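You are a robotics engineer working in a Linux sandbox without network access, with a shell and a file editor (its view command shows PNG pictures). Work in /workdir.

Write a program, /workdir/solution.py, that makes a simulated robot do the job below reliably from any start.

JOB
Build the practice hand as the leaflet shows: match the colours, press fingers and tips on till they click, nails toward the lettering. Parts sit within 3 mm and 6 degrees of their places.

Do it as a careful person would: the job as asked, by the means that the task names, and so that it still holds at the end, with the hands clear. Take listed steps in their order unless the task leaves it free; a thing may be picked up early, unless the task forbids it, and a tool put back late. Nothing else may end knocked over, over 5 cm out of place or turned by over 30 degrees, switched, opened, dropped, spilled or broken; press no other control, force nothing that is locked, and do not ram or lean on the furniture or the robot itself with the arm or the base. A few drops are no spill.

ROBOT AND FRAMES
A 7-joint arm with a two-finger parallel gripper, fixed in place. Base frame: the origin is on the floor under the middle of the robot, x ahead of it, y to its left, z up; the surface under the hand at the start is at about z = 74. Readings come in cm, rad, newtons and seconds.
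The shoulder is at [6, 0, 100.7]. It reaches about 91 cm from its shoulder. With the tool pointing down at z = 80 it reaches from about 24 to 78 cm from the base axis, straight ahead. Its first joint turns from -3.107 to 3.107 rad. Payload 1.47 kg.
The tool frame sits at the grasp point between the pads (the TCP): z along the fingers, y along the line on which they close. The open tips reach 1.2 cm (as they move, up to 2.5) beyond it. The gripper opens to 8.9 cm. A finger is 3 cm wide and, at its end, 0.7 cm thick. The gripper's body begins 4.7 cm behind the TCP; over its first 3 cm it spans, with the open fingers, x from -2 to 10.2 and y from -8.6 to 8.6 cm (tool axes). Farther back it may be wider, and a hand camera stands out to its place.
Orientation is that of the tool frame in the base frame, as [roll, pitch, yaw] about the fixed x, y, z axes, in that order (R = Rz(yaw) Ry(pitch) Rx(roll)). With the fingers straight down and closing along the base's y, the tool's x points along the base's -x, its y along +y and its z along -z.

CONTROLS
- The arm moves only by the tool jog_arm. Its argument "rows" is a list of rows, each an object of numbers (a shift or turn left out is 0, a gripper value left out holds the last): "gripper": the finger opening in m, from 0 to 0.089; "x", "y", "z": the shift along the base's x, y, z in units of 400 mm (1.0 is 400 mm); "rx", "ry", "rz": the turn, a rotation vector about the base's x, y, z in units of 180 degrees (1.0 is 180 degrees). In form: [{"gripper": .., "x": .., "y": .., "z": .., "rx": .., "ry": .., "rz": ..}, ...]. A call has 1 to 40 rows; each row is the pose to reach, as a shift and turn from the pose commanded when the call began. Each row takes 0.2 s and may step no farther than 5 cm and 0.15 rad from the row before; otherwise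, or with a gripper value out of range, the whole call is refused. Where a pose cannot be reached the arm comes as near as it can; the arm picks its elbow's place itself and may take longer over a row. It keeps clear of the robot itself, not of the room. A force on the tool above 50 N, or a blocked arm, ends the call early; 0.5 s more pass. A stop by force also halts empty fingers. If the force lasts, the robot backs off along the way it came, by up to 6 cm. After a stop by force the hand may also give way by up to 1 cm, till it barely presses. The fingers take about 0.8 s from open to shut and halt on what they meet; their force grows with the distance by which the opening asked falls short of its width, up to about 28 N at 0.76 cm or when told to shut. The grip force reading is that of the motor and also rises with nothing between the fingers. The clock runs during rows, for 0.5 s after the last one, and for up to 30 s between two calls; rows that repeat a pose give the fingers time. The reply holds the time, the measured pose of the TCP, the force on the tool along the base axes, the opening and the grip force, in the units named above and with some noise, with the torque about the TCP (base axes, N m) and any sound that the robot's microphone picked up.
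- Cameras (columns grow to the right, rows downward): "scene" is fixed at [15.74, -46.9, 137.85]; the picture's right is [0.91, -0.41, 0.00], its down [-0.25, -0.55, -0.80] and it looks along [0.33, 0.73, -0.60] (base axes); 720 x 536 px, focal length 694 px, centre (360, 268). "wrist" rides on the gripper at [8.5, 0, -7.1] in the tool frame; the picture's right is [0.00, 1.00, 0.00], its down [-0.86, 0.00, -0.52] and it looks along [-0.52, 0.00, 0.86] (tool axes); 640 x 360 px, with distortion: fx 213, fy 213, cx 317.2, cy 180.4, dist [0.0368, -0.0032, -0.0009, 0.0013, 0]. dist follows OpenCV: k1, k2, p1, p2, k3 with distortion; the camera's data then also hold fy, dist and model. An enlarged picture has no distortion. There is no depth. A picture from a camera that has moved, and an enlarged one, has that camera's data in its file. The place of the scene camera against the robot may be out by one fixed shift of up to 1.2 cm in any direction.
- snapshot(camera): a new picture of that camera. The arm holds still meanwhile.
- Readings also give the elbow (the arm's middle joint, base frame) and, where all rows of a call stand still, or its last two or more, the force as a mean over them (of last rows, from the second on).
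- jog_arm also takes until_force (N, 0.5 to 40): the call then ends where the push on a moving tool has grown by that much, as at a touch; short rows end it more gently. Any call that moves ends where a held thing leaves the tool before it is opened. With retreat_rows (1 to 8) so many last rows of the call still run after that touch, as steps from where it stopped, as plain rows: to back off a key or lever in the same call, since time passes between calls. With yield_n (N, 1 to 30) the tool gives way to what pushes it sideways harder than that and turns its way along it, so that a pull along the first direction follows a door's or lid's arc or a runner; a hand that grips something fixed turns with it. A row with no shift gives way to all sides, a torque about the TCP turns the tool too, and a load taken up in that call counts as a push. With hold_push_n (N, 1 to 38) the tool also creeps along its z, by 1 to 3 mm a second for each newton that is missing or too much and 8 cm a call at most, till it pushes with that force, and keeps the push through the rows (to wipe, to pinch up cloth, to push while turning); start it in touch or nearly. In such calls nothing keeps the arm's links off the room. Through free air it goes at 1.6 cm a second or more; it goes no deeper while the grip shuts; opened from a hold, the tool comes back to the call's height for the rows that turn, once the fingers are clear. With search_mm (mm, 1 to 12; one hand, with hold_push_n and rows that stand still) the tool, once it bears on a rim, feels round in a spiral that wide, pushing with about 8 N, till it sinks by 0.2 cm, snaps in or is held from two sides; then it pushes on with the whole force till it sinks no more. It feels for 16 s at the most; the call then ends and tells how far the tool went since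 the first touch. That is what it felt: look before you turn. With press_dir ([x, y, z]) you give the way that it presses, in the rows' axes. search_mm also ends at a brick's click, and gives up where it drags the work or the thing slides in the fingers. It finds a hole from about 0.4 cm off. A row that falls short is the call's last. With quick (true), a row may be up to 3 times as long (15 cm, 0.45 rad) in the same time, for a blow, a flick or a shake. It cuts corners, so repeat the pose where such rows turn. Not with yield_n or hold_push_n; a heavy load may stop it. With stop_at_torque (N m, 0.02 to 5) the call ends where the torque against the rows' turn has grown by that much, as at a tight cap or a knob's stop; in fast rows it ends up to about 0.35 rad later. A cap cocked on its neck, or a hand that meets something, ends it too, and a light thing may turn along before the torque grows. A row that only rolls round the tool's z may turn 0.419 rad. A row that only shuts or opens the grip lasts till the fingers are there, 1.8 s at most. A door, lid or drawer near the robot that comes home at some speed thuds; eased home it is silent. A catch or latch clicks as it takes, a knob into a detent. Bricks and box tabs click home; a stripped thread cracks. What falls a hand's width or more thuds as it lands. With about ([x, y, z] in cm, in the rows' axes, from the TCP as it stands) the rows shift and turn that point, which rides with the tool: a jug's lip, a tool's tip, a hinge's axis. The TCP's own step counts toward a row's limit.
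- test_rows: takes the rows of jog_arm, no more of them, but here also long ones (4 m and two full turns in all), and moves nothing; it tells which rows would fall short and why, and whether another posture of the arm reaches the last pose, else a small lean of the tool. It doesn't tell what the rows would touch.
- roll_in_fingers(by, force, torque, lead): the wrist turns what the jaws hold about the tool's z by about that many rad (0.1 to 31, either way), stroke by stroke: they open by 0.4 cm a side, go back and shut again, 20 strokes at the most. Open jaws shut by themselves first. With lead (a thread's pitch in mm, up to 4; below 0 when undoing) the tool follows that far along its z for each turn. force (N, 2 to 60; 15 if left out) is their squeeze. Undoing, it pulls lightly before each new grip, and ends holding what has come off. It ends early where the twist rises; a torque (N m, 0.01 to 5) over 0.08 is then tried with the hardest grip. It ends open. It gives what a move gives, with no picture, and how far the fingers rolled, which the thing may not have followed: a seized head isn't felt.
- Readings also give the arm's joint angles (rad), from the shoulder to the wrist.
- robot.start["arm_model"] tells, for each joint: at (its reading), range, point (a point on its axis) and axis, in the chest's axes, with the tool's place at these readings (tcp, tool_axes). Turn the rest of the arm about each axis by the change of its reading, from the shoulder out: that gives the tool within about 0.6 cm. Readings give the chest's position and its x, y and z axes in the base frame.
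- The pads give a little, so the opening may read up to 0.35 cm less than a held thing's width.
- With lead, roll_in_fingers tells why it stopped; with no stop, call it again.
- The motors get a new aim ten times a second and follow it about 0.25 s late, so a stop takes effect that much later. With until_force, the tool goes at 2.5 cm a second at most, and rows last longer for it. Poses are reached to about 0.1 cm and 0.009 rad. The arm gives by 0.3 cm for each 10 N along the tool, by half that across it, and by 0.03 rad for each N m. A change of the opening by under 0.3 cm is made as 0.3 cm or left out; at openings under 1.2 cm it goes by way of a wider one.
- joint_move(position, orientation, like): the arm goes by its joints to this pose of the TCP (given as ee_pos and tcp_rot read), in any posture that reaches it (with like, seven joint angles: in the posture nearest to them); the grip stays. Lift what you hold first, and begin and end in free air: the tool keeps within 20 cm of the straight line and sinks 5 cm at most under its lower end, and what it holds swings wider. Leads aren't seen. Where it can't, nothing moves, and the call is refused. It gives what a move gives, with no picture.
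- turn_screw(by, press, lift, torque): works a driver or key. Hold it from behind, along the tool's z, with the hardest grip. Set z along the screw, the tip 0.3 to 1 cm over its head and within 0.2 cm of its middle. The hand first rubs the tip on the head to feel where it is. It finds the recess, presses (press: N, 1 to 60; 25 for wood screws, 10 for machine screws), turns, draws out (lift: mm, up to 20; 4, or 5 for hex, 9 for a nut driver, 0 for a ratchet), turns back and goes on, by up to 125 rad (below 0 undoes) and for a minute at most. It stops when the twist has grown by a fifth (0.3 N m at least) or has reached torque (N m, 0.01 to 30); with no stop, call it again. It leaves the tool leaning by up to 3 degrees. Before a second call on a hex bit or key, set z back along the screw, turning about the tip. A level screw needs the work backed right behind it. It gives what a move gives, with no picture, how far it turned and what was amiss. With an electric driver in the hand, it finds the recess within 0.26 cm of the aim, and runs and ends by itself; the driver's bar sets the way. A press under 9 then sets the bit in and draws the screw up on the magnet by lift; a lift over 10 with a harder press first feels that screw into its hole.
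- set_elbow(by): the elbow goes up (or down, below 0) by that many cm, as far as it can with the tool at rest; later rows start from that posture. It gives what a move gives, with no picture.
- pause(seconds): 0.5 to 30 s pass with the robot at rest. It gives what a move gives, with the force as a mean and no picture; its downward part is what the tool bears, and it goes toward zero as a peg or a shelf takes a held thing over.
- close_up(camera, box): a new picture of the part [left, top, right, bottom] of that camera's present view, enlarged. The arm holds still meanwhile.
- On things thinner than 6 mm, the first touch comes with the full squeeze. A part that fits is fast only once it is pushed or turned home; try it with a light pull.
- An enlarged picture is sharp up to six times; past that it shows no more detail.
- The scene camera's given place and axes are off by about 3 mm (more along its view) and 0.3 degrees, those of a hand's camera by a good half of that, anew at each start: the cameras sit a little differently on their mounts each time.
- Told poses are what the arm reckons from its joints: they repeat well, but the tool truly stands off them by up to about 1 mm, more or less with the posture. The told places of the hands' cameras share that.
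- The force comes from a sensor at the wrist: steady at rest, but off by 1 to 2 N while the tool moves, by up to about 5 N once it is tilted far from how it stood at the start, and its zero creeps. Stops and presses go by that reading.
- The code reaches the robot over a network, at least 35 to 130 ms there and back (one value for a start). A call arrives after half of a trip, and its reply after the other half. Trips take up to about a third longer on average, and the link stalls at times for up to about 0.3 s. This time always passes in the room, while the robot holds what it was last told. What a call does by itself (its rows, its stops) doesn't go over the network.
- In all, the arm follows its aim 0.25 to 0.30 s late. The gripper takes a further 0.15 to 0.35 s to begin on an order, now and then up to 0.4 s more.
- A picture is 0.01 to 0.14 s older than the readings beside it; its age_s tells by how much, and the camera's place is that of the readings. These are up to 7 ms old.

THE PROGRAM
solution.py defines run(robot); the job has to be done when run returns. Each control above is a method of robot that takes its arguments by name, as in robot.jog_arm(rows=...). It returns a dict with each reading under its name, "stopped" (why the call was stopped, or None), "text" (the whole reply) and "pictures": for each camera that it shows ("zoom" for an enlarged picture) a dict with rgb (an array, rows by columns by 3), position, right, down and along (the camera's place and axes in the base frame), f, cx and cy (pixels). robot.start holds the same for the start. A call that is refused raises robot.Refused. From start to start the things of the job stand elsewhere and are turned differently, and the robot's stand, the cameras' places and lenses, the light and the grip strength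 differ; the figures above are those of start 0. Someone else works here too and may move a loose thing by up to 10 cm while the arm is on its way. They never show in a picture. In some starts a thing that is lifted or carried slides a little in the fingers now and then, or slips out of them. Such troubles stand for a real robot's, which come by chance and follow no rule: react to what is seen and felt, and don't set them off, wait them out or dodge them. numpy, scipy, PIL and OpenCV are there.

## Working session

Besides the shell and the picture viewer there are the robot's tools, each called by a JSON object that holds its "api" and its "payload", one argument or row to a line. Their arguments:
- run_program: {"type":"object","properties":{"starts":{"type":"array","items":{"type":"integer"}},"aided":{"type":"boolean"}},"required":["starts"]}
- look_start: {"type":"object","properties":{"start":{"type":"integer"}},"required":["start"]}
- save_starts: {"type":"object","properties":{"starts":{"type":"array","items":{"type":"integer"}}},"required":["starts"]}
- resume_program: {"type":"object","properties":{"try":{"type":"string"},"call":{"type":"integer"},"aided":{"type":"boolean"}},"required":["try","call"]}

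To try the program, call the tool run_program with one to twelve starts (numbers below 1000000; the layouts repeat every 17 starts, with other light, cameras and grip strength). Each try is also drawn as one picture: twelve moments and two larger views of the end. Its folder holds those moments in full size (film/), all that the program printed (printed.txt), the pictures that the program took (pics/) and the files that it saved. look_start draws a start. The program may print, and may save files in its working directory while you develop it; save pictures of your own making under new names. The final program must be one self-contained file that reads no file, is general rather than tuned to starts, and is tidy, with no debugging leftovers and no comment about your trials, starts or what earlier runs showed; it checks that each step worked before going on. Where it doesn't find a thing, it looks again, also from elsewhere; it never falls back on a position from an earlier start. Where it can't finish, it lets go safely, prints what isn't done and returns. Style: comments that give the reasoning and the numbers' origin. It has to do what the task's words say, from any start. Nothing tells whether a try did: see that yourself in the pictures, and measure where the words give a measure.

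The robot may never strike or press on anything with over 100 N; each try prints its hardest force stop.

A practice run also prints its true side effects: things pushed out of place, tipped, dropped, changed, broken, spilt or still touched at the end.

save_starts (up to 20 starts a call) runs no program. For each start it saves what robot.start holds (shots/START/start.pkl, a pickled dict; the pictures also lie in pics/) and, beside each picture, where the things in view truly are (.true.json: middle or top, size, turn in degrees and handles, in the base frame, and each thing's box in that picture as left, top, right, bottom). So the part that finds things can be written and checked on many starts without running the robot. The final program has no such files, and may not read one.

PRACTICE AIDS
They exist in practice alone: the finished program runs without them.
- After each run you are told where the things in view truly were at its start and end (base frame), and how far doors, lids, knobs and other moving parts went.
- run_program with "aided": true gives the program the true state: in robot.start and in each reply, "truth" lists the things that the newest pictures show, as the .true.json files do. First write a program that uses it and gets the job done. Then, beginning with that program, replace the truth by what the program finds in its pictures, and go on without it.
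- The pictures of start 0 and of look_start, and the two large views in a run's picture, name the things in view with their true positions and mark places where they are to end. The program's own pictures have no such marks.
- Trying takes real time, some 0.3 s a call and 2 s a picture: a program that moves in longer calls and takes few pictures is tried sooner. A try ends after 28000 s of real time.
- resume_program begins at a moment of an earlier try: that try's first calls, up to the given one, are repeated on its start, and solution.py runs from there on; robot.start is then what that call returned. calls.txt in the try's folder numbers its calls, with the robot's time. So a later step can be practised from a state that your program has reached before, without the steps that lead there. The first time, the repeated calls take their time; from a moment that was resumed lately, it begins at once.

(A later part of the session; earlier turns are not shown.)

```bash
cd /workdir && cat src/a_head.py src/b_shapes.py src/c_vision.py
```

```text
"""Builds the practice hand of the leaflet: ring, palm, thumb, its tip, fingers, tips.

Units are cm, degrees and newtons; a pose is a 4 x 4 matrix in the robot's base frame.
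"""
import functools
import itertools
from collections import namedtuple

import cv2
import numpy as np
from scipy.spatial import ConvexHull
from scipy.spatial.transform import Rotation

X, Y, Z = np.eye(3)


# ---------------------------------------------------------------- poses

def turn(axis, degrees):
    """The pose that turns about a unit axis through the origin."""
    return frame(cv2.Rodrigues(np.radians(degrees) * np.asarray(axis, float))[0])


def frame(axes=None, origin=(0, 0, 0)):
    pose = np.eye(4)
    if axes is not None:
        pose[:3, :3] = axes
    pose[:3, 3] = origin
    return pose


def shift(*xyz):
    return frame(origin=xyz[0] if len(xyz) == 1 else xyz)


def inverse(pose):
    return frame(pose[:3, :3].T, -pose[:3, :3].T @ pose[:3, 3])


def carry(pose, points):
    return np.asarray(points, float) @ pose[:3, :3].T + pose[:3, 3]


def unit(vector):
    return vector / np.maximum(np.linalg.norm(vector, axis=-1, keepdims=True), 1e-12)


def rotvec(axes):
    return Rotation.from_matrix(axes[:3, :3]).as_rotvec()


def heading(vector):
    return np.degrees(np.arctan2(vector[1], vector[0]))


def angle(a, b):
    return np.degrees(np.arccos(np.clip(unit(a) @ unit(b), -1, 1)))


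def apart(a, b):
    return np.linalg.norm(a[:3, 3] - b[:3, 3])


def twist(a, b):
    return np.degrees(np.linalg.norm(rotvec(inverse(a) @ b)))


def wrap(degrees):
    return (degrees + 180) % 360 - 180


def nudge(pose, step, about):
    """The pose shifted by step[:3] and turned by the rotation vector step[3:] about a point."""
    return shift(about + step[:3]) @ frame(cv2.Rodrigues(step[3:])[0]) @ shift(-about) @ pose


def upright(origin, yaw):
    return shift(origin) @ turn(Z, yaw)


def lying(origin, towards, roll=0.0):
    """A pose whose z is level and points to the heading; with no roll its -y is on top."""
    return shift(origin) @ turn(Z, towards - 90) @ turn(X, -90) @ turn(Z, roll)


# ---------------------------------------------------------------- shapes

class Solid:
    """A rigid shape: a union of convex pieces (colour, corners), and sharp edges on its faces
    (start, end, the face's normal) that show within its outline.  Its outline is trusted
    from the height lowest up."""

    def __init__(self, pieces, creases=(), lowest=-np.inf):
        self.lowest = lowest
        self.colours = [colour for colour, _ in pieces]
        self.corners = [np.asarray(corners, float) for _, corners in pieces]
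        self.creases = list(creases)
        self.planes = [np.unique(ConvexHull(c).equations.round(4), axis=0).astype(np.float32)
                       for c in self.corners]
        self.balls = [(c.mean(0), np.linalg.norm(c - c.mean(0), axis=1).max())
                      for c in self.corners]
        self.points = np.vstack(self.corners)
        self.middle = (self.points.min(0) + self.points.max(0)) / 2
        self.radius = np.linalg.norm(self.points - self.middle, axis=1).max()

    def contains(self, pose, points):
        local = carry(inverse(pose), points)
        return np.any([np.all(local @ planes[:, :3].T + planes[:, 3] < 0, axis=1)
                       for planes in self.planes], axis=0)

    def cast(self, pose, eye, rays):
        """How far each unit ray goes till it meets the shape, and which piece it meets."""
        eye, rays = carry(inverse(pose), eye), rays @ pose[:3, :3]
        depth, met = np.full(len(rays), np.inf), np.full(len(rays), -1)
        for piece, (planes, (centre, radius)) in enumerate(zip(self.planes, self.balls)):
            along = rays @ (centre - eye)
            near = np.flatnonzero(np.sum((centre - eye) ** 2) - along ** 2 < radius ** 2)
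            if not len(near):
                continue
            slope = rays[near].astype(np.float32) @ planes[:, :3].T
            slope[np.abs(slope) < 1e-7] = 1e-7
            reach = -(planes[:, :3] @ eye + planes[:, 3]).astype(np.float32) / slope
            enter = np.where(slope < 0, reach, -np.inf).max(1)
            leave = np.where(slope > 0, reach, np.inf).min(1)
            hit = (enter < leave) & (enter > 0) & (enter < depth[near])
            depth[near[hit]], met[near[hit]] = enter[hit], piece
        return depth, met


def oval(z, a, b=None, x=0.0, power=2.0, count=24):
    """A level ring of points; a power over 2 makes it squarer than an ellipse."""
    t = np.arange(count) * 2 * np.pi / count
    c, s = (np.sign(v) * np.abs(v) ** (2 / power) for v in (np.cos(t), np.sin(t)))
    return np.column_stack([x + a * c, (a if b is None else b) * s, np.full(count, float(z))])


def block(xs, ys, zs):
    return np.array(list(itertools.product(xs, ys, zs)), float)


def loft(colour, rings):
    return [(colour, np.vstack(pair)) for pair in zip(rings, rings[1:])]


def rectangle(a, b, z, normal):
    corners = np.array([[a, b, z], [-a, b, z], [-a, -b, z], [a, -b, z]], float)
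    return [(corners[i - 1], corners[i], normal) for i in range(4)]


def peg(colour, x, z, radius=None, height=None):
    radius, height = radius or PEG_RADIUS, height or PEG_HEIGHT
    return colour, np.vstack([oval(z, radius, x=x, count=16),
                              oval(z + height - PEG_CHAMFER[1], radius, x=x, count=16),
                              oval(z + height, radius - PEG_CHAMFER[0], x=x, count=16)])


# The kit's sizes, measured in enlarged pictures.  Each part has its origin in the middle of
# its underside and z up as it is built in; the nails and the lettering face -y.
COLOURS = ("red", "orange", "green", "blue", "purple")
PEG_RADIUS, PEG_HEIGHT, PEG_CHAMFER = 0.4, 1.1, (0.11, 0.16)
FINGER_LENGTH = dict(red=2.2, orange=4.2, green=5.4, blue=4.7, purple=2.83)
FINGER_RADII = dict(red=(1.075, 1.0), orange=(0.96, 0.88), green=(0.96, 0.88),
                    blue=(0.96, 0.88), purple=(0.87, 0.81))      # at the foot and at the top
FINGER_SWELL = (-0.02, 0.04)           # off that taper at 0.28 and 0.62 of the length
TIP_RADIUS = dict(red=1.01, orange=0.89, green=0.89, blue=0.89, purple=0.815)
TIP_PROFILE = ((0.05, 1.0), (1.5, 0.99), (2.11, 0.886), (2.51, 0.66), (2.73, 0.354))
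NAIL_OUTLINE = ((0.94, 0.51), (1.2, 0.76), (1.8, 0.725), (2.6, 0.785), (3.22, 0.63), (3.64, 0.32))
NAIL_RISE, NAIL_BEND, NAIL_THICK = 0.1, 0.585, 0.08
PALM_PEGS = dict(red=(-6.2, 5.6), orange=(-3.3, 9.0), green=(-1.1, 9.0),
                 blue=(1.1, 9.0), purple=(3.3, 9.0))              # x and z of their feet
PALM_PROFILE = ((0.0, 2.5, 1.8), (1.2, 2.46, 1.79), (2.3, 2.7, 1.73), (3.5, 3.26, 1.7),
                (5.3, 4.1, 1.6), (7.55, 4.5, 1.45), (9.0, 4.47, 1.13))     # z and the half axes
PALM_POWER = 2.85
STUMP_PROFILE = ((1.87, -2.2, 0.96, 1.14), (3.55, -4.4, 1.6, 1.35), (4.75, -5.48, 1.6, 1.27),
                 (5.6, -6.18, 1.13, 1.1))                         # z, x, and the half axes
RING_SIZE, RING_POWER = (2.9, 2.2, 1.4), 2.6
RING_PROFILE = ((0.0, 0.13), (0.3, 0.0), (1.1, 0.0), (1.4, 0.13))          # z and the inset
SLOT = (1.15, 0.55)
BASE_SIZE, BASE_CROWN = (7.75, 6.2, 1.5), 1.8      # its top is domed
POST, POST_CHAMFER = (1.1, 0.5, 5.4), (0.15, 0.22)
BOARD_THICK = 0.8
# The two boards: half sizes, and their pins' places, radius and height.
BOARDS = (((9.5, 12.5), [(x, y) for x in (-6, 0, 6) for y in (7.8, -2.7)]
           + [(x, y) for x in (-3, 3) for y in (2.8, -7.2)], 0.35, 0.8),
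          ((9.0, 10.0), [(1.0, 4.5)], 0.5, 1.6))


def finger_solid(colour):
    length, (foot, top) = FINGER_LENGTH[colour], FINGER_RADII[colour]
    waist, knuckle = (oval(s * length, foot + (top - foot) * s + swell)
                      for s, swell in zip((0.28, 0.62), FINGER_SWELL))
    return Solid([("skin", np.vstack([oval(0, foot - 0.04), oval(0.05, foot), waist])),
                  ("skin", np.vstack([waist, knuckle, oval(length - 0.05, top),
                                      oval(length, top - 0.04)])),
                  peg(colour, 0, length)])


def tip_solid(colour):
    r = TIP_RADIUS[colour]
    body = np.vstack([oval(0, r - 0.04)] + [oval(z, r * k) for z, k in TIP_PROFILE])

    def nail_line(across):
        return [[across * half * r, -r - NAIL_RISE + inner + NAIL_BEND * r * (across * half) ** 2, z]
                for z, half in NAIL_OUTLINE for inner in (0, NAIL_THICK)]

    return Solid([("skin", body)] + loft(colour, [nail_line(t) for t in np.linspace(-1, 1, 5)]))


def palm_solid():
    return Solid(loft("skin", [oval(z, a, b, power=PALM_POWER, count=32)
                               for z, a, b in PALM_PROFILE])
                 + loft("skin", [oval(z, a, b, x) for z, x, a, b in STUMP_PROFILE])
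                 + [peg(colour, x, z) for colour, (x, z) in PALM_PEGS.items()])


def ring_solid():
    a, b, height = RING_SIZE
    rings = [oval(z, a - inset, b - inset, power=RING_POWER, count=40) for z, inset in RING_PROFILE]
    # The lower half of the polished rim mirrors what the ring lies on.
    return Solid([("gold", np.vstack(rings))], rectangle(*SLOT, height, Z), lowest=height / 2)


def base_solid():
    a, b, height = BASE_SIZE
    x, y, top = POST
    c, drop = POST_CHAMFER
    disc = np.vstack([oval(0, a - 0.3, b - 0.3, count=64), oval(height, a, b, count=64),
                      oval(BASE_CROWN, 0.4 * a, 0.4 * b)])
    post = np.vstack([block((-x, x), (-y, y), (BASE_CROWN, top - drop)),
                      block((c - x, x - c), (c - y, y - c), (top,))])
    return Solid([("black", disc), (None, post)],
                 rectangle(x - c, y - c, top, Z) + rectangle(x, y, top - drop, Z))


def board_solid(half_sizes):
    a, b = half_sizes
    return Solid([("board", block((-a, a), (-b, b), (0, BOARD_THICK)))])


def pins_solid(places, radius, height):
    return Solid([(None, peg(None, x, BOARD_THICK, radius, height)[1] + [0, y, 0]) for x, y in places])


def leaflet_solid():
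    """A tent card with its origin in the middle of its front edge."""
    return Solid([("white", [(x, y, z) for x in (-21, 21) for y, z in ((0, 0), (13.4, 26.5), (19.3, 0))])])


# The jaws in the tool frame, from enlarged pictures: a rubber pad on a plate with a rib behind.
# Each layer: half width, from and to (out from the pad's face), set-back at the tip, rounding.
JAW_LAYERS = ((1.465, 0.0, 0.2, 0.11, 0.28), (1.58, 0.2, 0.7, 0.0, 0.34), (0.8, 0.7, 1.35, 0.95, 0.02))
JAW_LENGTH, JAW_LINK, JAW_PIVOT = 4.1, 5.45, (0.93, -2.95)


def jaw_tip(opening):
    """How far the tips reach beyond the TCP: the jaws swing on parallel links."""
    return JAW_PIVOT[1] + np.sqrt(JAW_LINK ** 2 - (opening / 2 - JAW_PIVOT[0]) ** 2)


def jaws_solid(opening):
    tip, pieces = jaw_tip(opening), []
    for side, (half, inner, outer, back, r) in itertools.product((-1, 1), JAW_LAYERS):
        edge = [(half, tip - JAW_LENGTH)] + [(half - r + r * np.cos(t), tip - back - r + r * np.sin(t))
                                             for t in np.radians([0, 30, 60, 90])]
        pieces.append(("black" if half > 1 else None, [(x * sign, side * (opening / 2 + y), z) for x, z in edge
                                 for sign in (-1, 1) for y in (inner, outer)]))
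    return Solid(pieces, lowest=tip - 2.5)


def hand_pieces(opening):
    """The rest of the hand in the tool frame, as convex pieces with 2 mm to spare."""
    swing = np.degrees(np.arcsin((opening / 2 - JAW_PIVOT[0]) / JAW_LINK))
    tip, half = jaw_tip(opening), opening / 2
    knuckle = carry(shift(0, 3.5, -8.8) @ turn(X, -swing),
                    [[0, -1.5, 0], [0, 1.3, -0.5], [0, 3.0, 4.4], [0, 2.6, 5.2], [0, -1.5, 6.0]])[:, 1:]
    finger = [(half + 0.3, tip - 3.4), (half + 1.9, tip - 3.4), (half + 3.4, tip - 5.2),
              (half + 0.3, tip - 6.0)]
    links = [np.array([(x, side * y, z) for y, z in profile for x in (-1.6, 1.6)])
             for side in (-1, 1) for profile in (knuckle, finger)]
    body = np.vstack([block((-2.3, 2.3), (-5.2, 5.2), (-4.5,)), block((-3.9, 3.9), (-5.2, 5.2), (-15,))])
    box = block((-5.6, -3.0), (-1.8, 1.8), (-7.7, -12.1))
    camera = np.array([(x, y, -z) for x, z in ((7.1, 7.4), (9.5, 6.1), (11.1, 8.8), (8.8, 10.2))
                       for y in (-1.6, 1.6)])
    bracket = np.vstack([block((8.5,), (-1, 1), (-8.3, -10.3)), block((3.0,), (-1, 1), (-12, -14.2))])
    flange = np.vstack([oval(z, 4.3, 6.2, count=12) for z in (-15, -19)])
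    return links + [body, box, camera, bracket, flange]


# ---------------------------------------------------------------- pictures

def ramp(value, low, high):
    """0 at low, 1 at high (either may be the greater one)."""
    return np.clip((value - low) / (high - low), 0, 1)


class View:
    """An undistorted picture with its camera's pose (x right, y down, z along).  The gains undo
    the camera's colour cast; hand lists what rode with the camera, as (solid, pose)."""

    def __init__(self, picture, pose, gains=(1, 1, 1), hand=()):
        raw = cv2.GaussianBlur(picture["rgb"].astype(np.float32), (0, 0), 0.7)
        self.rgb, self.clipped = raw * np.float32(gains), ramp(raw[..., 0], 232, 250)
        self.hand = list(hand)
        self.shaded = 0.0         # how far an edge counts without its colour, 0 to 1
        self.pose, self.eye = pose, pose[:3, 3]
        self.f, self.centre = picture["f"], np.array([picture["cx"], picture["cy"]])
        self.size = np.array(self.rgb.shape[1::-1])
        self.maps = {}

    def project(self, points):
        local = (np.asarray(points, float) - self.eye) @ self.pose[:3, :3]
        return self.centre + self.f * local[..., :2] / np.maximum(local[..., 2:], 1e-3)

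    def rays(self, pixels):
        flat = (np.asarray(pixels, float) - self.centre) / self.f
        return unit(np.concatenate([flat, np.ones_like(flat[..., :1])], -1)) @ self.pose[:3, :3].T

    def on_level(self, pixels, z):
        rays = self.rays(pixels)
        return self.eye + rays * (z - self.eye[2]) / np.minimum(rays[..., 2:], -1e-3)

    def scale(self, point):
        """Pixels to the cm at a point."""
        return self.f / max((point - self.eye) @ self.pose[:3, 2], 1e-3)

    def shows(self, pixels, margin=0):
        return np.all((pixels >= margin) & (pixels < self.size - margin), axis=-1)

    def read(self, image, pixels):
        """The image at a two-dimensional array of places; pixel i spans i to i + 1."""
        return cv2.remap(image, (pixels - 0.5).astype(np.float32), None, cv2.INTER_LINEAR,
                         borderMode=cv2.BORDER_REPLICATE)

    def logs(self):
        if "logs" not in self.maps:
            self.maps["logs"] = cv2.split(np.log(cv2.GaussianBlur(self.rgb, (0, 0), 0.7) + 6))
        return self.maps["logs"]

    def balance(self):
        """Gives the green boards their usual colour, if they show, and returns the gains.  They
        are known by how their colour ratios differ from the commonest ones, the wood's."""
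        r, g, b = self.logs()
        u, v, lit = r - g, g - b, g > 4.2
        counts, us, vs = np.histogram2d(u[lit], v[lit], (60, 50), ((0, 0.6), (0.2, 0.7)))
        i, j = np.unravel_index(cv2.GaussianBlur(counts, (0, 0), 1.5).argmax(), counts.shape)
        board = (np.hypot(u - us[i] + 0.38, v - vs[j] + 0.22) < 0.11) & lit
        board = cv2.erode(board.astype(np.uint8), np.ones((3, 3))) > 0
        if board.sum() < 1500:
            return np.ones(3)
        gains = np.array([114, 135, 118]) / np.median(self.rgb[board], axis=0)
        self.rgb, self.maps = self.rgb * np.float32(gains), {}
        return gains

    def share(self, colour):
        """How surely each pixel has a colour, 0 to 1.  The ratios u = ln(R/G) and v = ln(G/B)
        do not change with shade; the limits lie between the materials' measured clusters."""
        if colour not in self.maps:
            r, g, b = self.logs()
            u, v = r - g, g - b
            # Skin is pinker than wood by 0.13.  Where the red clips, the blue alone tells.
            pink = np.maximum(u - 0.7 * v, self.clipped * (0.34 - v))
            lit = ramp(np.maximum(np.maximum(r, g), b), 3.3, 3.7)
            rules = dict(
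                red=lambda: (ramp(u, 0.5, 0.75), ramp(v / (abs(u) + 0.01), 0.5, 0.3),
                             ramp(v, -0.45, -0.25), lit),
                orange=lambda: (ramp(u - 0.12 * v, 0.42, 0.56), lit,
                                ramp(v / (abs(u) + 0.01), 0.3, 0.5)),
                green=lambda: (ramp(u, 0.05, -0.1), ramp(v - u, 0.45, 0.7), ramp(v, 0.15, 0.3)),
                blue=lambda: (ramp(v, -0.05, -0.3), ramp(u, 0.15, 0.0)),
                purple=lambda: (ramp(v, -0.02, -0.25), ramp(u, 0.05, 0.2),
                                ramp(u + 2 * v, 0.6, 0.3)),
                gold=lambda: (ramp(v - u, 0.2, 0.4), ramp(v, 0.45, 0.6), ramp(u, -0.12, -0.02)),
                board=lambda: (ramp(u, 0.02, -0.08), ramp(v - u, 0.7, 0.45), ramp(v, -0.1, 0.03)),
                skin=lambda: (ramp(pink, 0.03, 0.1), ramp(u, 0.7, 0.5), ramp(v, -0.02, 0.1),
                              ramp(r, 3.9, 4.3)),
                wood=lambda: (ramp(abs(u - 0.7 * v), 0.16, 0.08), ramp(v, 0.15, 0.25),
                              ramp(v, 0.75, 0.6), ramp(r, 3.9, 4.3)),
                white=lambda: (ramp(abs(u - 0.04), 0.12, 0.08), ramp(abs(v - 0.06), 0.17, 0.1),
                               ramp(g, 4.2, 4.5)),
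                black=lambda: (np.maximum(ramp(r, 4.4, 4.0), ramp(v, 0.22, 0.12)
                                          * ramp(abs(u - 0.04), 0.13, 0.08)),))
            self.maps[colour] = np.prod(rules[colour](), axis=0)
        return self.maps[colour]

    def blobs(self, colour, least):
        """Pixel lists of a colour's patches of so many pixels at least, the largest first."""
        count, labels, stats, _ = cv2.connectedComponentsWithStats(
            (self.share(colour) > 0.5).astype(np.uint8))
        order = [i for i in 1 + np.argsort(-stats[1:, 4]) if stats[i, 4] >= least]
        return [np.argwhere(labels == i)[:, ::-1] + 0.5 for i in order[:20]]


def first_met(things, eye, rays):
    """Depth and colour of what each ray meets first among things, given as (solid, pose)."""
    depth, colours = np.full(len(rays), np.inf), np.full(len(rays), "", object)
    for solid, pose in things:
        to = carry(pose, solid.middle) - eye
        if np.any(to @ to - (rays @ to) ** 2 < solid.radius ** 2):
            reach, piece = solid.cast(pose, eye, rays)
            nearer = reach < depth
            depth[nearer] = reach[nearer]
            colours[nearer] = np.array(solid.colours, object)[piece[nearer]]
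    return depth, colours


def outline(solid, pose, view, others=()):
    """Points (in the solid's frame) at which its edges should show in a view, with their
    outward normals in the picture and the colour within ("" for a crease)."""
    spacing = max(3.0, view.scale(carry(pose, solid.middle)) * min(solid.radius, 4) / 25)
    points, normals, colours = [], [], []

    def along(corners, pixels, colour):
        steps = np.diff(pixels, axis=0)
        lengths = np.linalg.norm(steps, axis=1)
        ends = np.cumsum(lengths)
        at = np.arange(spacing / 2, ends[-1], max(spacing, ends[-1] / 300))
        edge = np.searchsorted(ends, at)
        part = 1 - (ends[edge] - at) / lengths[edge]
        points.append(corners[edge] + part[:, None] * (corners[edge + 1] - corners[edge]))
        normals.append(unit(steps[edge][:, ::-1] * [1, -1]))
        colours.extend([colour] * len(at))

    for colour, corners in zip(solid.colours, solid.corners):
        if colour:
            pixels = view.project(carry(pose, corners))
            hull = cv2.convexHull(pixels.astype(np.float32), returnPoints=False)[:, 0]
            hull = np.append(hull, hull[0])
            along(corners[hull], pixels[hull], colour)
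    for start, end, normal in solid.creases:
        if unit(view.eye - carry(pose, start)) @ pose[:3, :3] @ normal > 0.2:
            ends = np.array([0.9 * start + 0.1 * end, 0.1 * start + 0.9 * end])
            along(ends, view.project(carry(pose, ends)), "")
    points, normals, colours = np.vstack(points), np.vstack(normals), np.array(colours, object)
    pixels = view.project(carry(pose, points))
    keep = view.shows(pixels, 4) & (points[:, 2] > solid.lowest)
    points, normals, colours, pixels = points[keep], normals[keep], colours[keep], pixels[keep]
    # An edge shows where its own colour lies just within it, and neither that colour nor
    # anything nearer lies just beyond it.
    away = np.linalg.norm(carry(pose, points) - view.eye, axis=1)
    rays = view.rays(np.vstack([pixels - normals, pixels + 1.5 * normals]))
    depth, met = (a.reshape(2, -1) for a in first_met([(solid, pose), *others, *view.hand], view.eye, rays))
    edge = (met[0] == colours) & (met[1] != colours) & (depth[1] > away - 0.12)
    keep = np.where(colours == "", depth.min(0) > away - 0.4, edge & (depth[0] > away - 1.5))
    return points[keep], normals[keep], colours[keep]


def find_edges(view, pixels, normals, colours, reach, scale):
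    """How far out along each normal the edge lies, within reach pixels (nan where none)."""
    width = 2 + int(scale > 50)
    # A body's rim takes on the colour of its surroundings: look up to 1.2 mm within it.
    within = width + 1 + int(0.12 * scale)
    steps = np.arange(-int(reach) - within - width, int(reach) + 3 * width + 1)
    places = pixels[:, None] + steps[:, None] * normals[:, None]
    rgb = view.read(view.rgb, places)

    def sides(profile):
        sums = np.cumsum(profile, axis=1)
        means = (sums[:, width:] - sums[:, :-width]) / width
        return means[:, :-width], means[:, width:]

    middles = steps[width:-width] + 0.5
    change = np.linalg.norm(np.subtract(*sides(np.sqrt(rgb))), axis=2)
    score = change / (change + 0.7)
    for colour in set(colours) - {""}:
        own = colours == colour
        inner, outer = sides(view.read(view.share(colour), places[own]))
        inner = cv2.dilate(inner, np.ones((1, within)), anchor=(within - 1, 0))
        outer = cv2.erode(outer, np.ones((1, width)), anchor=(0, 0))
        score[own] *= view.shaded + (1 - view.shaded) * np.maximum(inner - outer, 0)
    score *= (1 - 0.4 * (middles / (reach + 1)) ** 2) * (np.abs(middles) <= reach + 0.5)
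    best = score.argmax(1)
    # The colours tell which edge it is; the steepest change beside it tells just where.
    close = np.clip(best[:, None] + np.arange(-2, 3), 0, len(middles) - 1)
    weight = np.linalg.norm(np.subtract(*sides(rgb)), axis=2)[np.arange(len(best))[:, None], close]
    weight = np.maximum(weight - 0.6 * weight.max(1, keepdims=True), 1e-6)
    offset = (weight * middles[close]).sum(1) / weight.sum(1)
    found = score.max(1) > np.where(colours == "", 0.35, 0.15)
    return np.where(found & view.shows(pixels + offset[:, None] * normals, 2), offset, np.nan)


def fit(solid, pose, views, prior, others=(), reaches=(0.5, 0.35, 0.2, 0.12, 0.08)):
    """Moves a solid till its edges lie on those of the views.  prior(pose) gives what is known
    beforehand, as errors in standard deviations.  Returns the pose and the share of the edges
    that were found in place (the mean over its colours, so that a peg counts as a body does)."""
    for reach in (*reaches, None):
        about = carry(pose, solid.middle)
        rows, errors, hits = [], [], {}
        for view in views:
            scale = view.scale(about)
            if not view.shows(view.project(about), -scale * solid.radius) or scale > 1000:
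                continue
            points, normals, colours = outline(solid, pose, view, others)
            if len(points) < 8:
                continue
            points = carry(pose, points)
            pixels = view.project(points)
            span = max(2.0, (reach or reaches[-1]) * scale)
            offset = find_edges(view, pixels, normals, colours, span, scale)
            found = np.isfinite(offset)
            offset = np.nan_to_num(offset)
            for colour in set(colours):
                good = found & (np.abs(offset) < max(1.5, 0.05 * scale))
                hits.setdefault(colour, []).extend(good[colours == colour])
            slope = np.stack([np.sum((view.project(points + 0.01 * axis) - pixels) * normals, 1)
                              for axis in (X, Y, Z)], 1) / 0.01
            # Errors of neighbouring points go together: a view counts as 30 points, each good
            # to half a pixel and 0.1 mm, or to a part of the span while that is wide.
            sigma = 0.5 + 0.01 * scale + 0.1 * span
            weight = found * np.sqrt(30 / max(len(points), 30) / (1 + (3 * offset / span) ** 2))
            rows.append(np.hstack([slope, np.cross(points - about, slope)]) * weight[:, None] / sigma)
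            errors.append(offset * weight / sigma)
        if not rows:
            return pose, 0.0
        if reach is None:
            counts = np.sqrt([len(h) for h in hits.values()])
            return pose, float(np.average([np.mean(h) for h in hits.values()], weights=counts))
        known = prior(pose)
        rows.append(np.stack([prior(nudge(pose, 1e-4 * e, about)) - known for e in np.eye(6)], 1) / 1e-4)
        lever = min(3, solid.radius / 2)
        rows.append(np.diag([1, 1, 1, lever, lever, lever]) / reach)     # no leaps beyond what was searched
        errors += [-known, np.zeros(6)]
        pose = nudge(pose, np.linalg.lstsq(np.vstack(rows), np.hstack(errors), rcond=None)[0], about)


def near(guess, cm, degrees):
    """A prior: the pose is within so many cm and degrees of a guess, along the guess's axes."""
    back = inverse(guess)

    def prior(pose):
        local = back @ pose
        return np.hstack([local[:3, 3] / cm, np.degrees(cv2.Rodrigues(local[:3, :3])[0][:, 0]) / degrees])
    return prior
```

```bash
cd /workdir && cat src/d_find.py src/e_arm.py src/f_robot.py
```

```text
# ---------------------------------------------------------------- recognising the parts

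class Part:
    """A part of the kit and what is known about it."""

    def __init__(self, kind, colour, solid):
        self.kind, self.colour, self.solid = kind, colour, solid
        self.name = f"{colour} {kind}" if colour else kind
        self.pose = None          # where it was last seen; None while it is not known
        self.built = False        # on its post or peg
        self.home = False         # felt to be all the way down, and heard to click if it should
        self.misses = []          # tool poses at which taking it from there has failed
        # Points well within each piece: they must show the piece's colour from any side.
        self.probes = {}
        for own, corners in zip(solid.colours, solid.corners):
            if own:
                extremes = corners[np.hstack([corners.argmin(0), corners.argmax(0)])]
                self.probes.setdefault(own, []).extend(0.6 * extremes + 0.4 * corners.mean(0))

    def centre(self, pose=None):
        return carry(self.pose if pose is None else pose, self.solid.middle)

    def stands(self):
        return angle(self.pose[:3, 2], Z) < 30


def make_parts():
    """The parts in the order of the leaflet."""
    def both(colours):
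        return ([Part("finger", c, finger_solid(c)) for c in colours]
                + [Part("tip", c, tip_solid(c)) for c in colours])
    return ([Part("base", None, base_solid()), Part("ring", None, ring_solid()),
             Part("palm", None, palm_solid())] + both(COLOURS[:1]) + both(COLOURS[1:]))


def resting(part, guess, height_known=0.5):
    """A prior for a part at rest about as guessed: upright on the flat, or lying, perhaps
    with one end on a pin or on a board's edge."""
    level = part.kind != "ring" and angle(guess[:3, 2], Z) < 30
    up, height = inverse(guess)[:3, :3] @ Z, part.centre(guess)[2]

    def prior(pose):
        lean = pose[:2, 2] / 0.01 if level else (pose[2, :3] - up) / [0.5, 0.5, 0.15]
        return np.append(lean, (part.centre(pose)[2] - height) / height_known)
    return prior


def likeness(part, poses, view):
    """A quick test of many poses: how well the probes show their colours."""
    poses, score = np.array(poses), 0.0
    any_own = np.max([view.share(colour) for colour in part.probes], axis=0)
    for colour, probes in part.probes.items():
        pixels = view.project(np.einsum("nij,pj->npi", poses[:, :3, :3], probes) + poses[:, None, :3, 3])
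        # A piece may hide another, so any colour of the part earns half.
        shown = (view.read(view.share(colour), pixels) + view.read(any_own, pixels)) / 2
        share = 1.0 if colour == "skin" else 0.6 / max(len(part.probes) - 1, 1)
        score = score + share * np.mean(shown * view.shows(pixels), axis=1)
    return score / (1.6 if "skin" in part.probes else 0.6)


def patches(view, colour, z, least, most):
    """A colour's patches as points on the level z, those of a fitting area (cm2) only."""
    for pixels in view.blobs(colour, 6):
        points = view.on_level(pixels, z)
        middle = points.mean(0)
        ray = unit(middle - view.eye)
        area = len(pixels) * (ray @ view.pose[:3, 2]) / view.scale(middle) ** 2
        if least <= area <= most and ray[2] < -0.3:
            yield points


def anchored(poses, anchor, view, pixel):
    """The poses, moved level so that their anchor point shows at a pixel."""
    return [shift(view.on_level(pixel, carry(p, anchor)[2]) - carry(p, anchor)) @ p for p in poses]


def guesses(part, view, floor):
    """Groups of poses for a part on the level floor, a group for each mark of it in a view."""
    headings = range(0, 360, 15)
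    if part.kind == "finger":
        anchor = (FINGER_LENGTH[part.colour] + PEG_HEIGHT / 2) * Z
        for points in patches(view, part.colour, floor + 1, 0.08, 1.6):
            pixel = view.project(points).mean(0)
            yield anchored([upright(floor * Z, 0)], anchor, view, pixel)
            yield anchored([lying((floor + 0.95) * Z, h) for h in headings], anchor, view, pixel)
    elif part.kind == "tip":
        for points in patches(view, part.colour, floor + 1, 0.08, 4.5):
            pixel = view.project(points).mean(0)
            for lies, rolls in ((False, [0]), (True, [125, -125]), (True, [0, 60, -60, 180])):
                poses = [lying((floor + 0.9) * Z, h, roll) if lies else upright(floor * Z, h)
                         for h in headings for roll in rolls]
                # The whole nail may show, or just its free end.
                yield [p for z in (2.2, 2.6, 3.0) for p in anchored(poses, [0, -0.8, z], view, pixel)]
    elif part.kind == "palm":
        for colour, (x, z) in PALM_PEGS.items():
            anchor = [x, 0, z + PEG_HEIGHT / 2]
            for points in patches(view, colour, floor + 5, 0.08, 1.6):
                pixel = view.project(points).mean(0)
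                yield anchored([upright(floor * Z, h) for h in range(0, 360, 5)], anchor, view, pixel)
                yield anchored([lying((floor + 1.4) * Z, h, roll) for h in range(0, 360, 5)
                                for roll in (0, 180)], anchor, view, pixel)
    elif part.kind == "ring":
        for points in patches(view, "gold", floor + 1, 6, 35):
            for more in (0, 45, 90, 135):
                yield [upright([*points.mean(0)[:2], floor], long_axis(points) + more)]
    else:
        for points in patches(view, "black", floor + 1, 70, 220):
            yield [upright([*points.mean(0)[:2], floor], long_axis(points))]


def long_axis(points):
    return heading(np.linalg.eigh(np.cov(points[:, :2].T))[1][:, 1])


def hidden(point, view, others, slack):
    """Whether a point is out of a view, or lies more than slack behind something else."""
    depth = first_met([*others, *view.hand], view.eye, unit(point - view.eye)[None])[0][0]
    return depth < np.linalg.norm(point - view.eye) - slack or not view.shows(view.project(point), 5)


def overlaps(part, pose, others):
    """Whether a part at a pose would lie within other things."""
    probes = carry(pose, next(iter(part.probes.values())))
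    return any(solid.contains(at, probes).mean() > 0.3 for solid, at in others)


def in_sight(part, view, others):
    """Whether a view shows enough of a part to tell if it is still there."""
    probes = carry(part.pose, np.vstack(list(part.probes.values())))
    probes = probes[::len(probes) // 20 + 1]
    return (view.scale(part.centre()) > 9 and view.shows(view.project(probes), 8).all()
            and np.mean([hidden(probe, view, others, 0.5) for probe in probes]) < 0.3)


def search(part, views, floor, others=()):
    """Poses at which the views show a part, as (quality, pose), the best first."""
    tries = []
    for view in views:
        for poses in guesses(part, view, floor):
            scores = likeness(part, poses, view)
            pose = poses[scores.argmax()]
            if (scores.max() > 0.55 and not overlaps(part, pose, others)
                    and not hidden(part.centre(pose), view, others, part.solid.radius)):
                tries.append((scores.max(), pose, view))
    tries.sort(key=lambda t: -t[0])
    fits, begun = [], []
    for _, pose, view in tries:
        if len(begun) < 10 and not any(alike(part, pose, other, 0.4, 12) for other in begun):
            begun.append(pose)
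            prior = resting(part, pose)
            pose, quality = fit(part.solid, pose, [view], prior, others, (0.6, 0.5, 0.35, 0.2))
            if quality > 0.3 and not overlaps(part, pose, others):
                fits.append((quality, pose, prior))
    fits.sort(key=lambda t: -t[0])
    found, begun = [], []
    for _, pose, prior in fits:
        if len(begun) < 4 and not any(alike(part, pose, other, 0.3, 10) for other in begun):
            begun.append(pose)
            found.append(fit(part.solid, pose, views, prior, others)[::-1])
    return sorted(found, key=lambda t: -t[0])


def alike(part, a, b, cm, degrees):
    """Whether two poses of a part are the same within limits, as far as its shape tells."""
    across = angle(a[:3, 0], b[:3, 0])
    across = dict(finger=0, ring=min(across, 180 - across)).get(part.kind, across)
    return (np.linalg.norm(part.centre(a) - part.centre(b)) < cm
            and max(angle(a[:3, 2], b[:3, 2]), across) < degrees)


# ---------------------------------------------------------------- recognising the rest

def roughness(pose, points, views, colour=None):
    """The fine contrast at some points of a thing, relative to its brightness there; nan where
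    no view shows them all (in the colour, if one is given)."""
    seen = []
    for view in views:
        pixels = view.project(carry(pose, points))[None]
        scale = view.scale(carry(pose, points[0]))
        if scale > 8 and view.shows(pixels, 2).all() and (
                colour is None or view.read(view.share(colour), pixels).mean() > 0.85):
            grey = view.rgb[..., 1]
            fine, coarse = (view.read(cv2.blur(grey, (int(1 + cm * scale),) * 2), pixels)
                            for cm in (0.1, 1.0))
            seen.append(np.std(fine - coarse) / (coarse.mean() + 20))
    return np.mean(seen) if seen else np.nan


def lettering(base, views):
    """How much more print the base shows on its -y side than on the other; 0 if not seen."""
    strip = block(np.arange(-2.7, 2.7, 0.1), np.arange(-4.8, -3.2, 0.1), (BASE_SIZE[2],))
    near_side, far_side = (roughness(base @ turn(Z, yaw), strip, views) for yaw in (0, 180))
    return np.nan_to_num(near_side - far_side)


def flat(guess, height_known):
    """A prior for a thing that stands flat at about the guess's height."""
    return lambda pose: np.append(pose[:2, 2] / 0.002, (pose[2, 3] - guess[2, 3]) / height_known)


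def find_boards(views, level):
    """The poses of the two boards, up to half a turn; None for one that is not seen."""
    fits = []
    for view in views:
        for points in patches(view, "board", level + BOARD_THICK, 120, 600):
            middle, _, yaw = cv2.minAreaRect(points[:, :2].astype(np.float32))
            for which, more in itertools.product((0, 1), (0, 90)):
                guess = upright([*middle, level], yaw + more)
                pose, quality = fit(board_solid(BOARDS[which][0]), guess, [view], flat(guess, 0.05),
                                    reaches=(2, 1.5, 1, 0.6, 0.4))
                fits.append((quality, which, pose))
    found = [None, None]
    for quality, which, pose in sorted(fits, key=lambda t: -t[0]):
        other = found[1 - which]
        if quality > 0.45 and found[which] is None and (other is None or apart(other, pose) > 15):
            found[which] = pose
    return found


def face_pins(board, pose, views):
    """The board's pose or the half-turned one, whichever has its pins where some show."""
    _, places, _, height = board
    spot = block(np.linspace(-0.6, 0.6, 9), np.linspace(-0.6, 0.6, 9), (BOARD_THICK + height / 2,))

    def evidence(pose):      # a plain board is rough by about 0.01, one with a pin by 0.08
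        return np.nansum([min(roughness(pose @ shift(x, y, 0), spot, views, "board"), 0.07) - 0.04
                          for x, y in places])
    return max(pose, pose @ turn(Z, 180), key=evidence)


def find_leaflet(views, base):
    """The leaflet's pose, from its white face with wood before it and beside it; or None."""
    solid = leaflet_solid()
    inside = [(x, 0.45 * up, 0.89 * up) for x in np.linspace(-19.5, 19.5, 9) for up in (1.5, 3)]
    before = [(x, -1.5, 0) for x in np.linspace(-19.5, 19.5, 9)]
    beside = [(x, 0.45 * up, 0.89 * up) for x in (-23, 23) for up in (1, 3, 5)]
    places = base[:3, 3] + block(np.arange(-46, 47, 1.5), np.arange(-46, 47, 1.5), (0,))
    best = (0.0, None)
    for yaw in range(0, 360, 4):
        axes = turn(Z, yaw)[:3, :3]
        away = (places - base[:3, 3]) @ axes
        ahead = places[(away[:, 1] > 7) & (away[:, 1] < 35) & (np.abs(away[:, 0]) < 25)]
        score = 1.0
        for colour, probes in (("white", inside), ("wood", before), ("wood", beside)):
            pixels = [view.project(ahead[:, None] + probes @ axes.T) for view in views]
            seen = sum(view.shows(p) for view, p in zip(views, pixels))
            shown = sum(view.read(view.share(colour), p) * view.shows(p) for view, p in zip(views, pixels))
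            score = score * np.mean((shown + 0.1) / (seen + 0.2), axis=1)
        best = max(best, (score.max(), upright(ahead[score.argmax()], yaw)), key=lambda t: t[0])
    if best[0] > 0.4:
        return fit(solid, best[1], views, flat(best[1], 0.05), reaches=(1.5, 1, 0.6))[0]


# ---------------------------------------------------------------- the arm's kinematics

class Chain:
    """The arm's joints, from robot.start["arm_model"]."""
    MAST = 1.7        # rad of the first joint: beyond it the elbow meets the mast on the stand

    def __init__(self, start):
        model = start["arm_model"]
        chest = frame(np.array(start["chest axes"]).T, start["chest position"])
        self.zero = np.array(model["at"])
        self.low, self.high = np.array(model["range"]).T
        self.points = carry(chest, model["point"])
        self.axes = unit(np.array(model["axis"]) @ chest[:3, :3].T)
        self.tool = chest @ frame(Rotation.from_matrix(np.array(model["tool_axes"]).T).as_matrix(),
                                  model["tcp"])
        self.shoulder = self.points[0]

    def forward(self, joints):
        """The tool's pose, and a point on each joint's axis and that axis."""
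        axes, origin = np.eye(3), np.zeros(3)
        points, directions = np.empty((7, 3)), np.empty((7, 3))
        for i, change in enumerate(joints - self.zero):
            points[i], directions[i] = axes @ self.points[i] + origin, axes @ self.axes[i]
            axes = axes @ cv2.Rodrigues(change * self.axes[i])[0]
            origin = points[i] - axes @ self.points[i]
        return frame(axes, origin) @ self.tool, points, directions

    def easy(self, joints, slack=0.0):
        """Whether the elbow is up and bent, the wrist bent the usual way and all joints are off
        their stops.  Between such postures the arm moves without flips."""
        return (joints[0] < self.MAST + slack and abs(joints[2]) < 1.0 and joints[3] > 0.7 - slack
                and abs(joints[4]) < 2.6 and joints[5] > 0.25 - slack and abs(joints[6]) < 2.85 + slack)

    def solve(self, pose, joints, margin=0.06):
        """Joint angles for a pose, from a first guess on, or None.  The spare freedom goes to
        keeping the elbow up (the third joint near zero) and off the mast."""
        joints = np.array(joints, float)
        for attempt in range(40):
            tool, points, axes = self.forward(joints)
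            # 30 cm weigh as much as a radian.
            error = np.append((pose[:3, 3] - tool[:3, 3]) / 30,
                              cv2.Rodrigues(pose[:3, :3] @ tool[:3, :3].T)[0])
            if attempt > 3 + 6 * (joints[0] > self.MAST - 0.2) and np.abs(error).max() < 1e-3:
                return joints
            slope = np.hstack([np.cross(axes, tool[:3, 3] - points) / 30, axes]).T
            back = slope.T @ np.linalg.inv(slope @ slope.T + 1e-3 * np.eye(6))
            wish = np.zeros(7)
            wish[[0, 2]] = -np.array([3 * max(0, joints[0] - self.MAST + 0.2), 0.4 * joints[2]]) * (attempt < 12)
            step = back @ (error - slope @ wish) + wish
            joints += step * min(1, 0.5 / (np.abs(step).max() + 1e-9))
            joints[[4, 6]] = np.radians(wrap(np.degrees(joints[[4, 6]])))
            joints[:6] = np.clip(joints, self.low + margin, self.high - margin)[:6]
        return None


# ---------------------------------------------------------------- the robot

DOWN = np.diag([-1.0, 1, -1, 1])


def tool_pose(tcp, yaw, tilt=0.0):
    """Fingers down, the camera on the side away from the heading yaw; a tilt swings the
    fingers toward the camera's side, which lifts the camera."""
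    return shift(tcp) @ turn(Z, yaw) @ turn(Y, tilt) @ DOWN


def camera_pose(picture):
    axes = np.array([picture["right"], picture["down"], picture["along"]]).T
    return frame(Rotation.from_matrix(axes).as_matrix(), picture["position"])


class Arm:
    """The controls, with poses as matrices."""

    def __init__(self, robot):
        self.robot, self.chain, self.clicks = robot, Chain(robot.start), 0
        self.note(robot.start)
        self.lenses = robot.start["pictures"]
        self.told_mount = inverse(self.tool) @ camera_pose(self.lenses["wrist"])
        self.mount_error, self.gains = np.eye(4), np.ones(3)

    def note(self, reply, aim=None, underway=False):
        """Takes in a reply.  Rows count from the commanded pose, the aim, and the tool scatters
        about that by 0.5 mm; so the aim is kept as long as the tool bears it out."""
        self.reply = reply
        self.tool = frame(Rotation.from_euler("xyz", reply["tcp_rot"]).as_matrix(), reply["ee_pos"])
        self.joints, self.opening = np.array(reply["joint angles"]), reply["opening"]
        self.clicks += any(sound in str(reply.get("heard")) for sound in ("snap", "click"))
        kept = aim is not None and not reply["stopped"] and (
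            underway or apart(aim, self.tool) < 0.14 and twist(aim, self.tool) < 0.8)
        self.aim = aim if kept else self.tool

    def jog(self, *stops, opening=None, step=4.8, **options):
        """Straight moves from stop to stop, in rows of so many cm at most."""
        poses = []
        for start, end in zip((self.aim, *stops), stops):
            move = np.append(end[:3, 3] - start[:3, 3], rotvec(end @ inverse(start)))
            count = int(max(np.linalg.norm(move[:3]) / step, np.linalg.norm(move[3:]) / 0.145)) + 1
            poses += [nudge(start, move * (i + 1) / count, start[:3, 3]) for i in range(count)]
        grip = {} if opening is None else dict(gripper=float(np.clip(opening / 100, 0, 0.089)))
        while poses:
            moves = [np.append((pose[:3, 3] - self.aim[:3, 3]) / 40, rotvec(pose @ inverse(self.aim)) / np.pi)
                     for pose in poses[:40]]
            # A rotation vector flips at half a turn: end the call before that.
            moves = list(itertools.takewhile(lambda move: np.linalg.norm(move[3:]) < 0.95, moves))
            rows = [dict(zip(("x", "y", "z", "rx", "ry", "rz"), move.tolist()), **grip) for move in moves]
            aim, poses = poses[len(rows) - 1], poses[len(rows):]
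            self.note(self.robot.jog_arm(rows=rows, **options), aim, bool(poses))
            if self.reply["stopped"]:
                return

    def grip(self, opening):
        self.jog(self.aim, opening=opening)

    def push(self, newtons, rows=5, **options):
        """Pushes straight down with a force, for so many rows."""
        self.note(self.robot.jog_arm(rows=[dict(z=0.0)] * rows, hold_push_n=newtons,
                                     press_dir=[0, 0, -1], **options))

    def camera(self, tool=None):
        return (self.tool if tool is None else tool) @ self.told_mount @ self.mount_error

    def view(self, point, radius, camera="wrist"):
        """An enlarged picture that shows a ball about a point."""
        lens = self.lenses[camera]
        local = carry(inverse(self.camera() if camera == "wrist" else camera_pose(lens)), point)
        flat = local[:2] / max(local[2], 1.0)
        k1, k2 = lens.get("dist", (0, 0))[:2]
        middle = [lens["cx"], lens["cy"]] + lens["f"] * flat * (1 + k1 * (flat @ flat))
        size = np.array(lens["rgb"].shape[1::-1])
        wanted = lens["f"] * radius / max(local[2], 1.0) * np.sqrt(1 + flat @ flat)
        half = size * np.clip(wanted / size[1], 1 / 12, 1 / 2)     # sharp up to six times
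        middle = np.clip(middle, half, size - half)
        picture = self.robot.close_up(
            camera=camera, box=np.append(middle - half, middle + half).tolist())["pictures"]["zoom"]
        if camera != "wrist":
            return View(picture, camera_pose(picture))
        return View(picture, camera_pose(picture) @ self.mount_error, self.gains, [self.jaws()])

    def jaws(self):
        return jaws_solid(self.opening), self.tool

    def calibrate(self):
        """Finds how the hand's camera sits on its mount, from the jaws that it sees."""
        self.grip(4.0)
        view = self.view(carry(self.tool, [0, 0, 1.8]), 1.9)
        jaws = view.hand.pop()
        # The mount is told to 0.2 degrees, but only to 2 or 3 mm.
        seen, quality = fit(*jaws, [view], near(self.tool, 0.3, 0.05),
                            reaches=(0.5, 0.4, 0.3, 0.2, 0.1, 0.05, 0.04))
        if quality > 0.7:
            self.mount_error = self.mount_error @ inverse(view.pose) @ self.tool @ inverse(seen) @ view.pose
        return quality > 0.7
```

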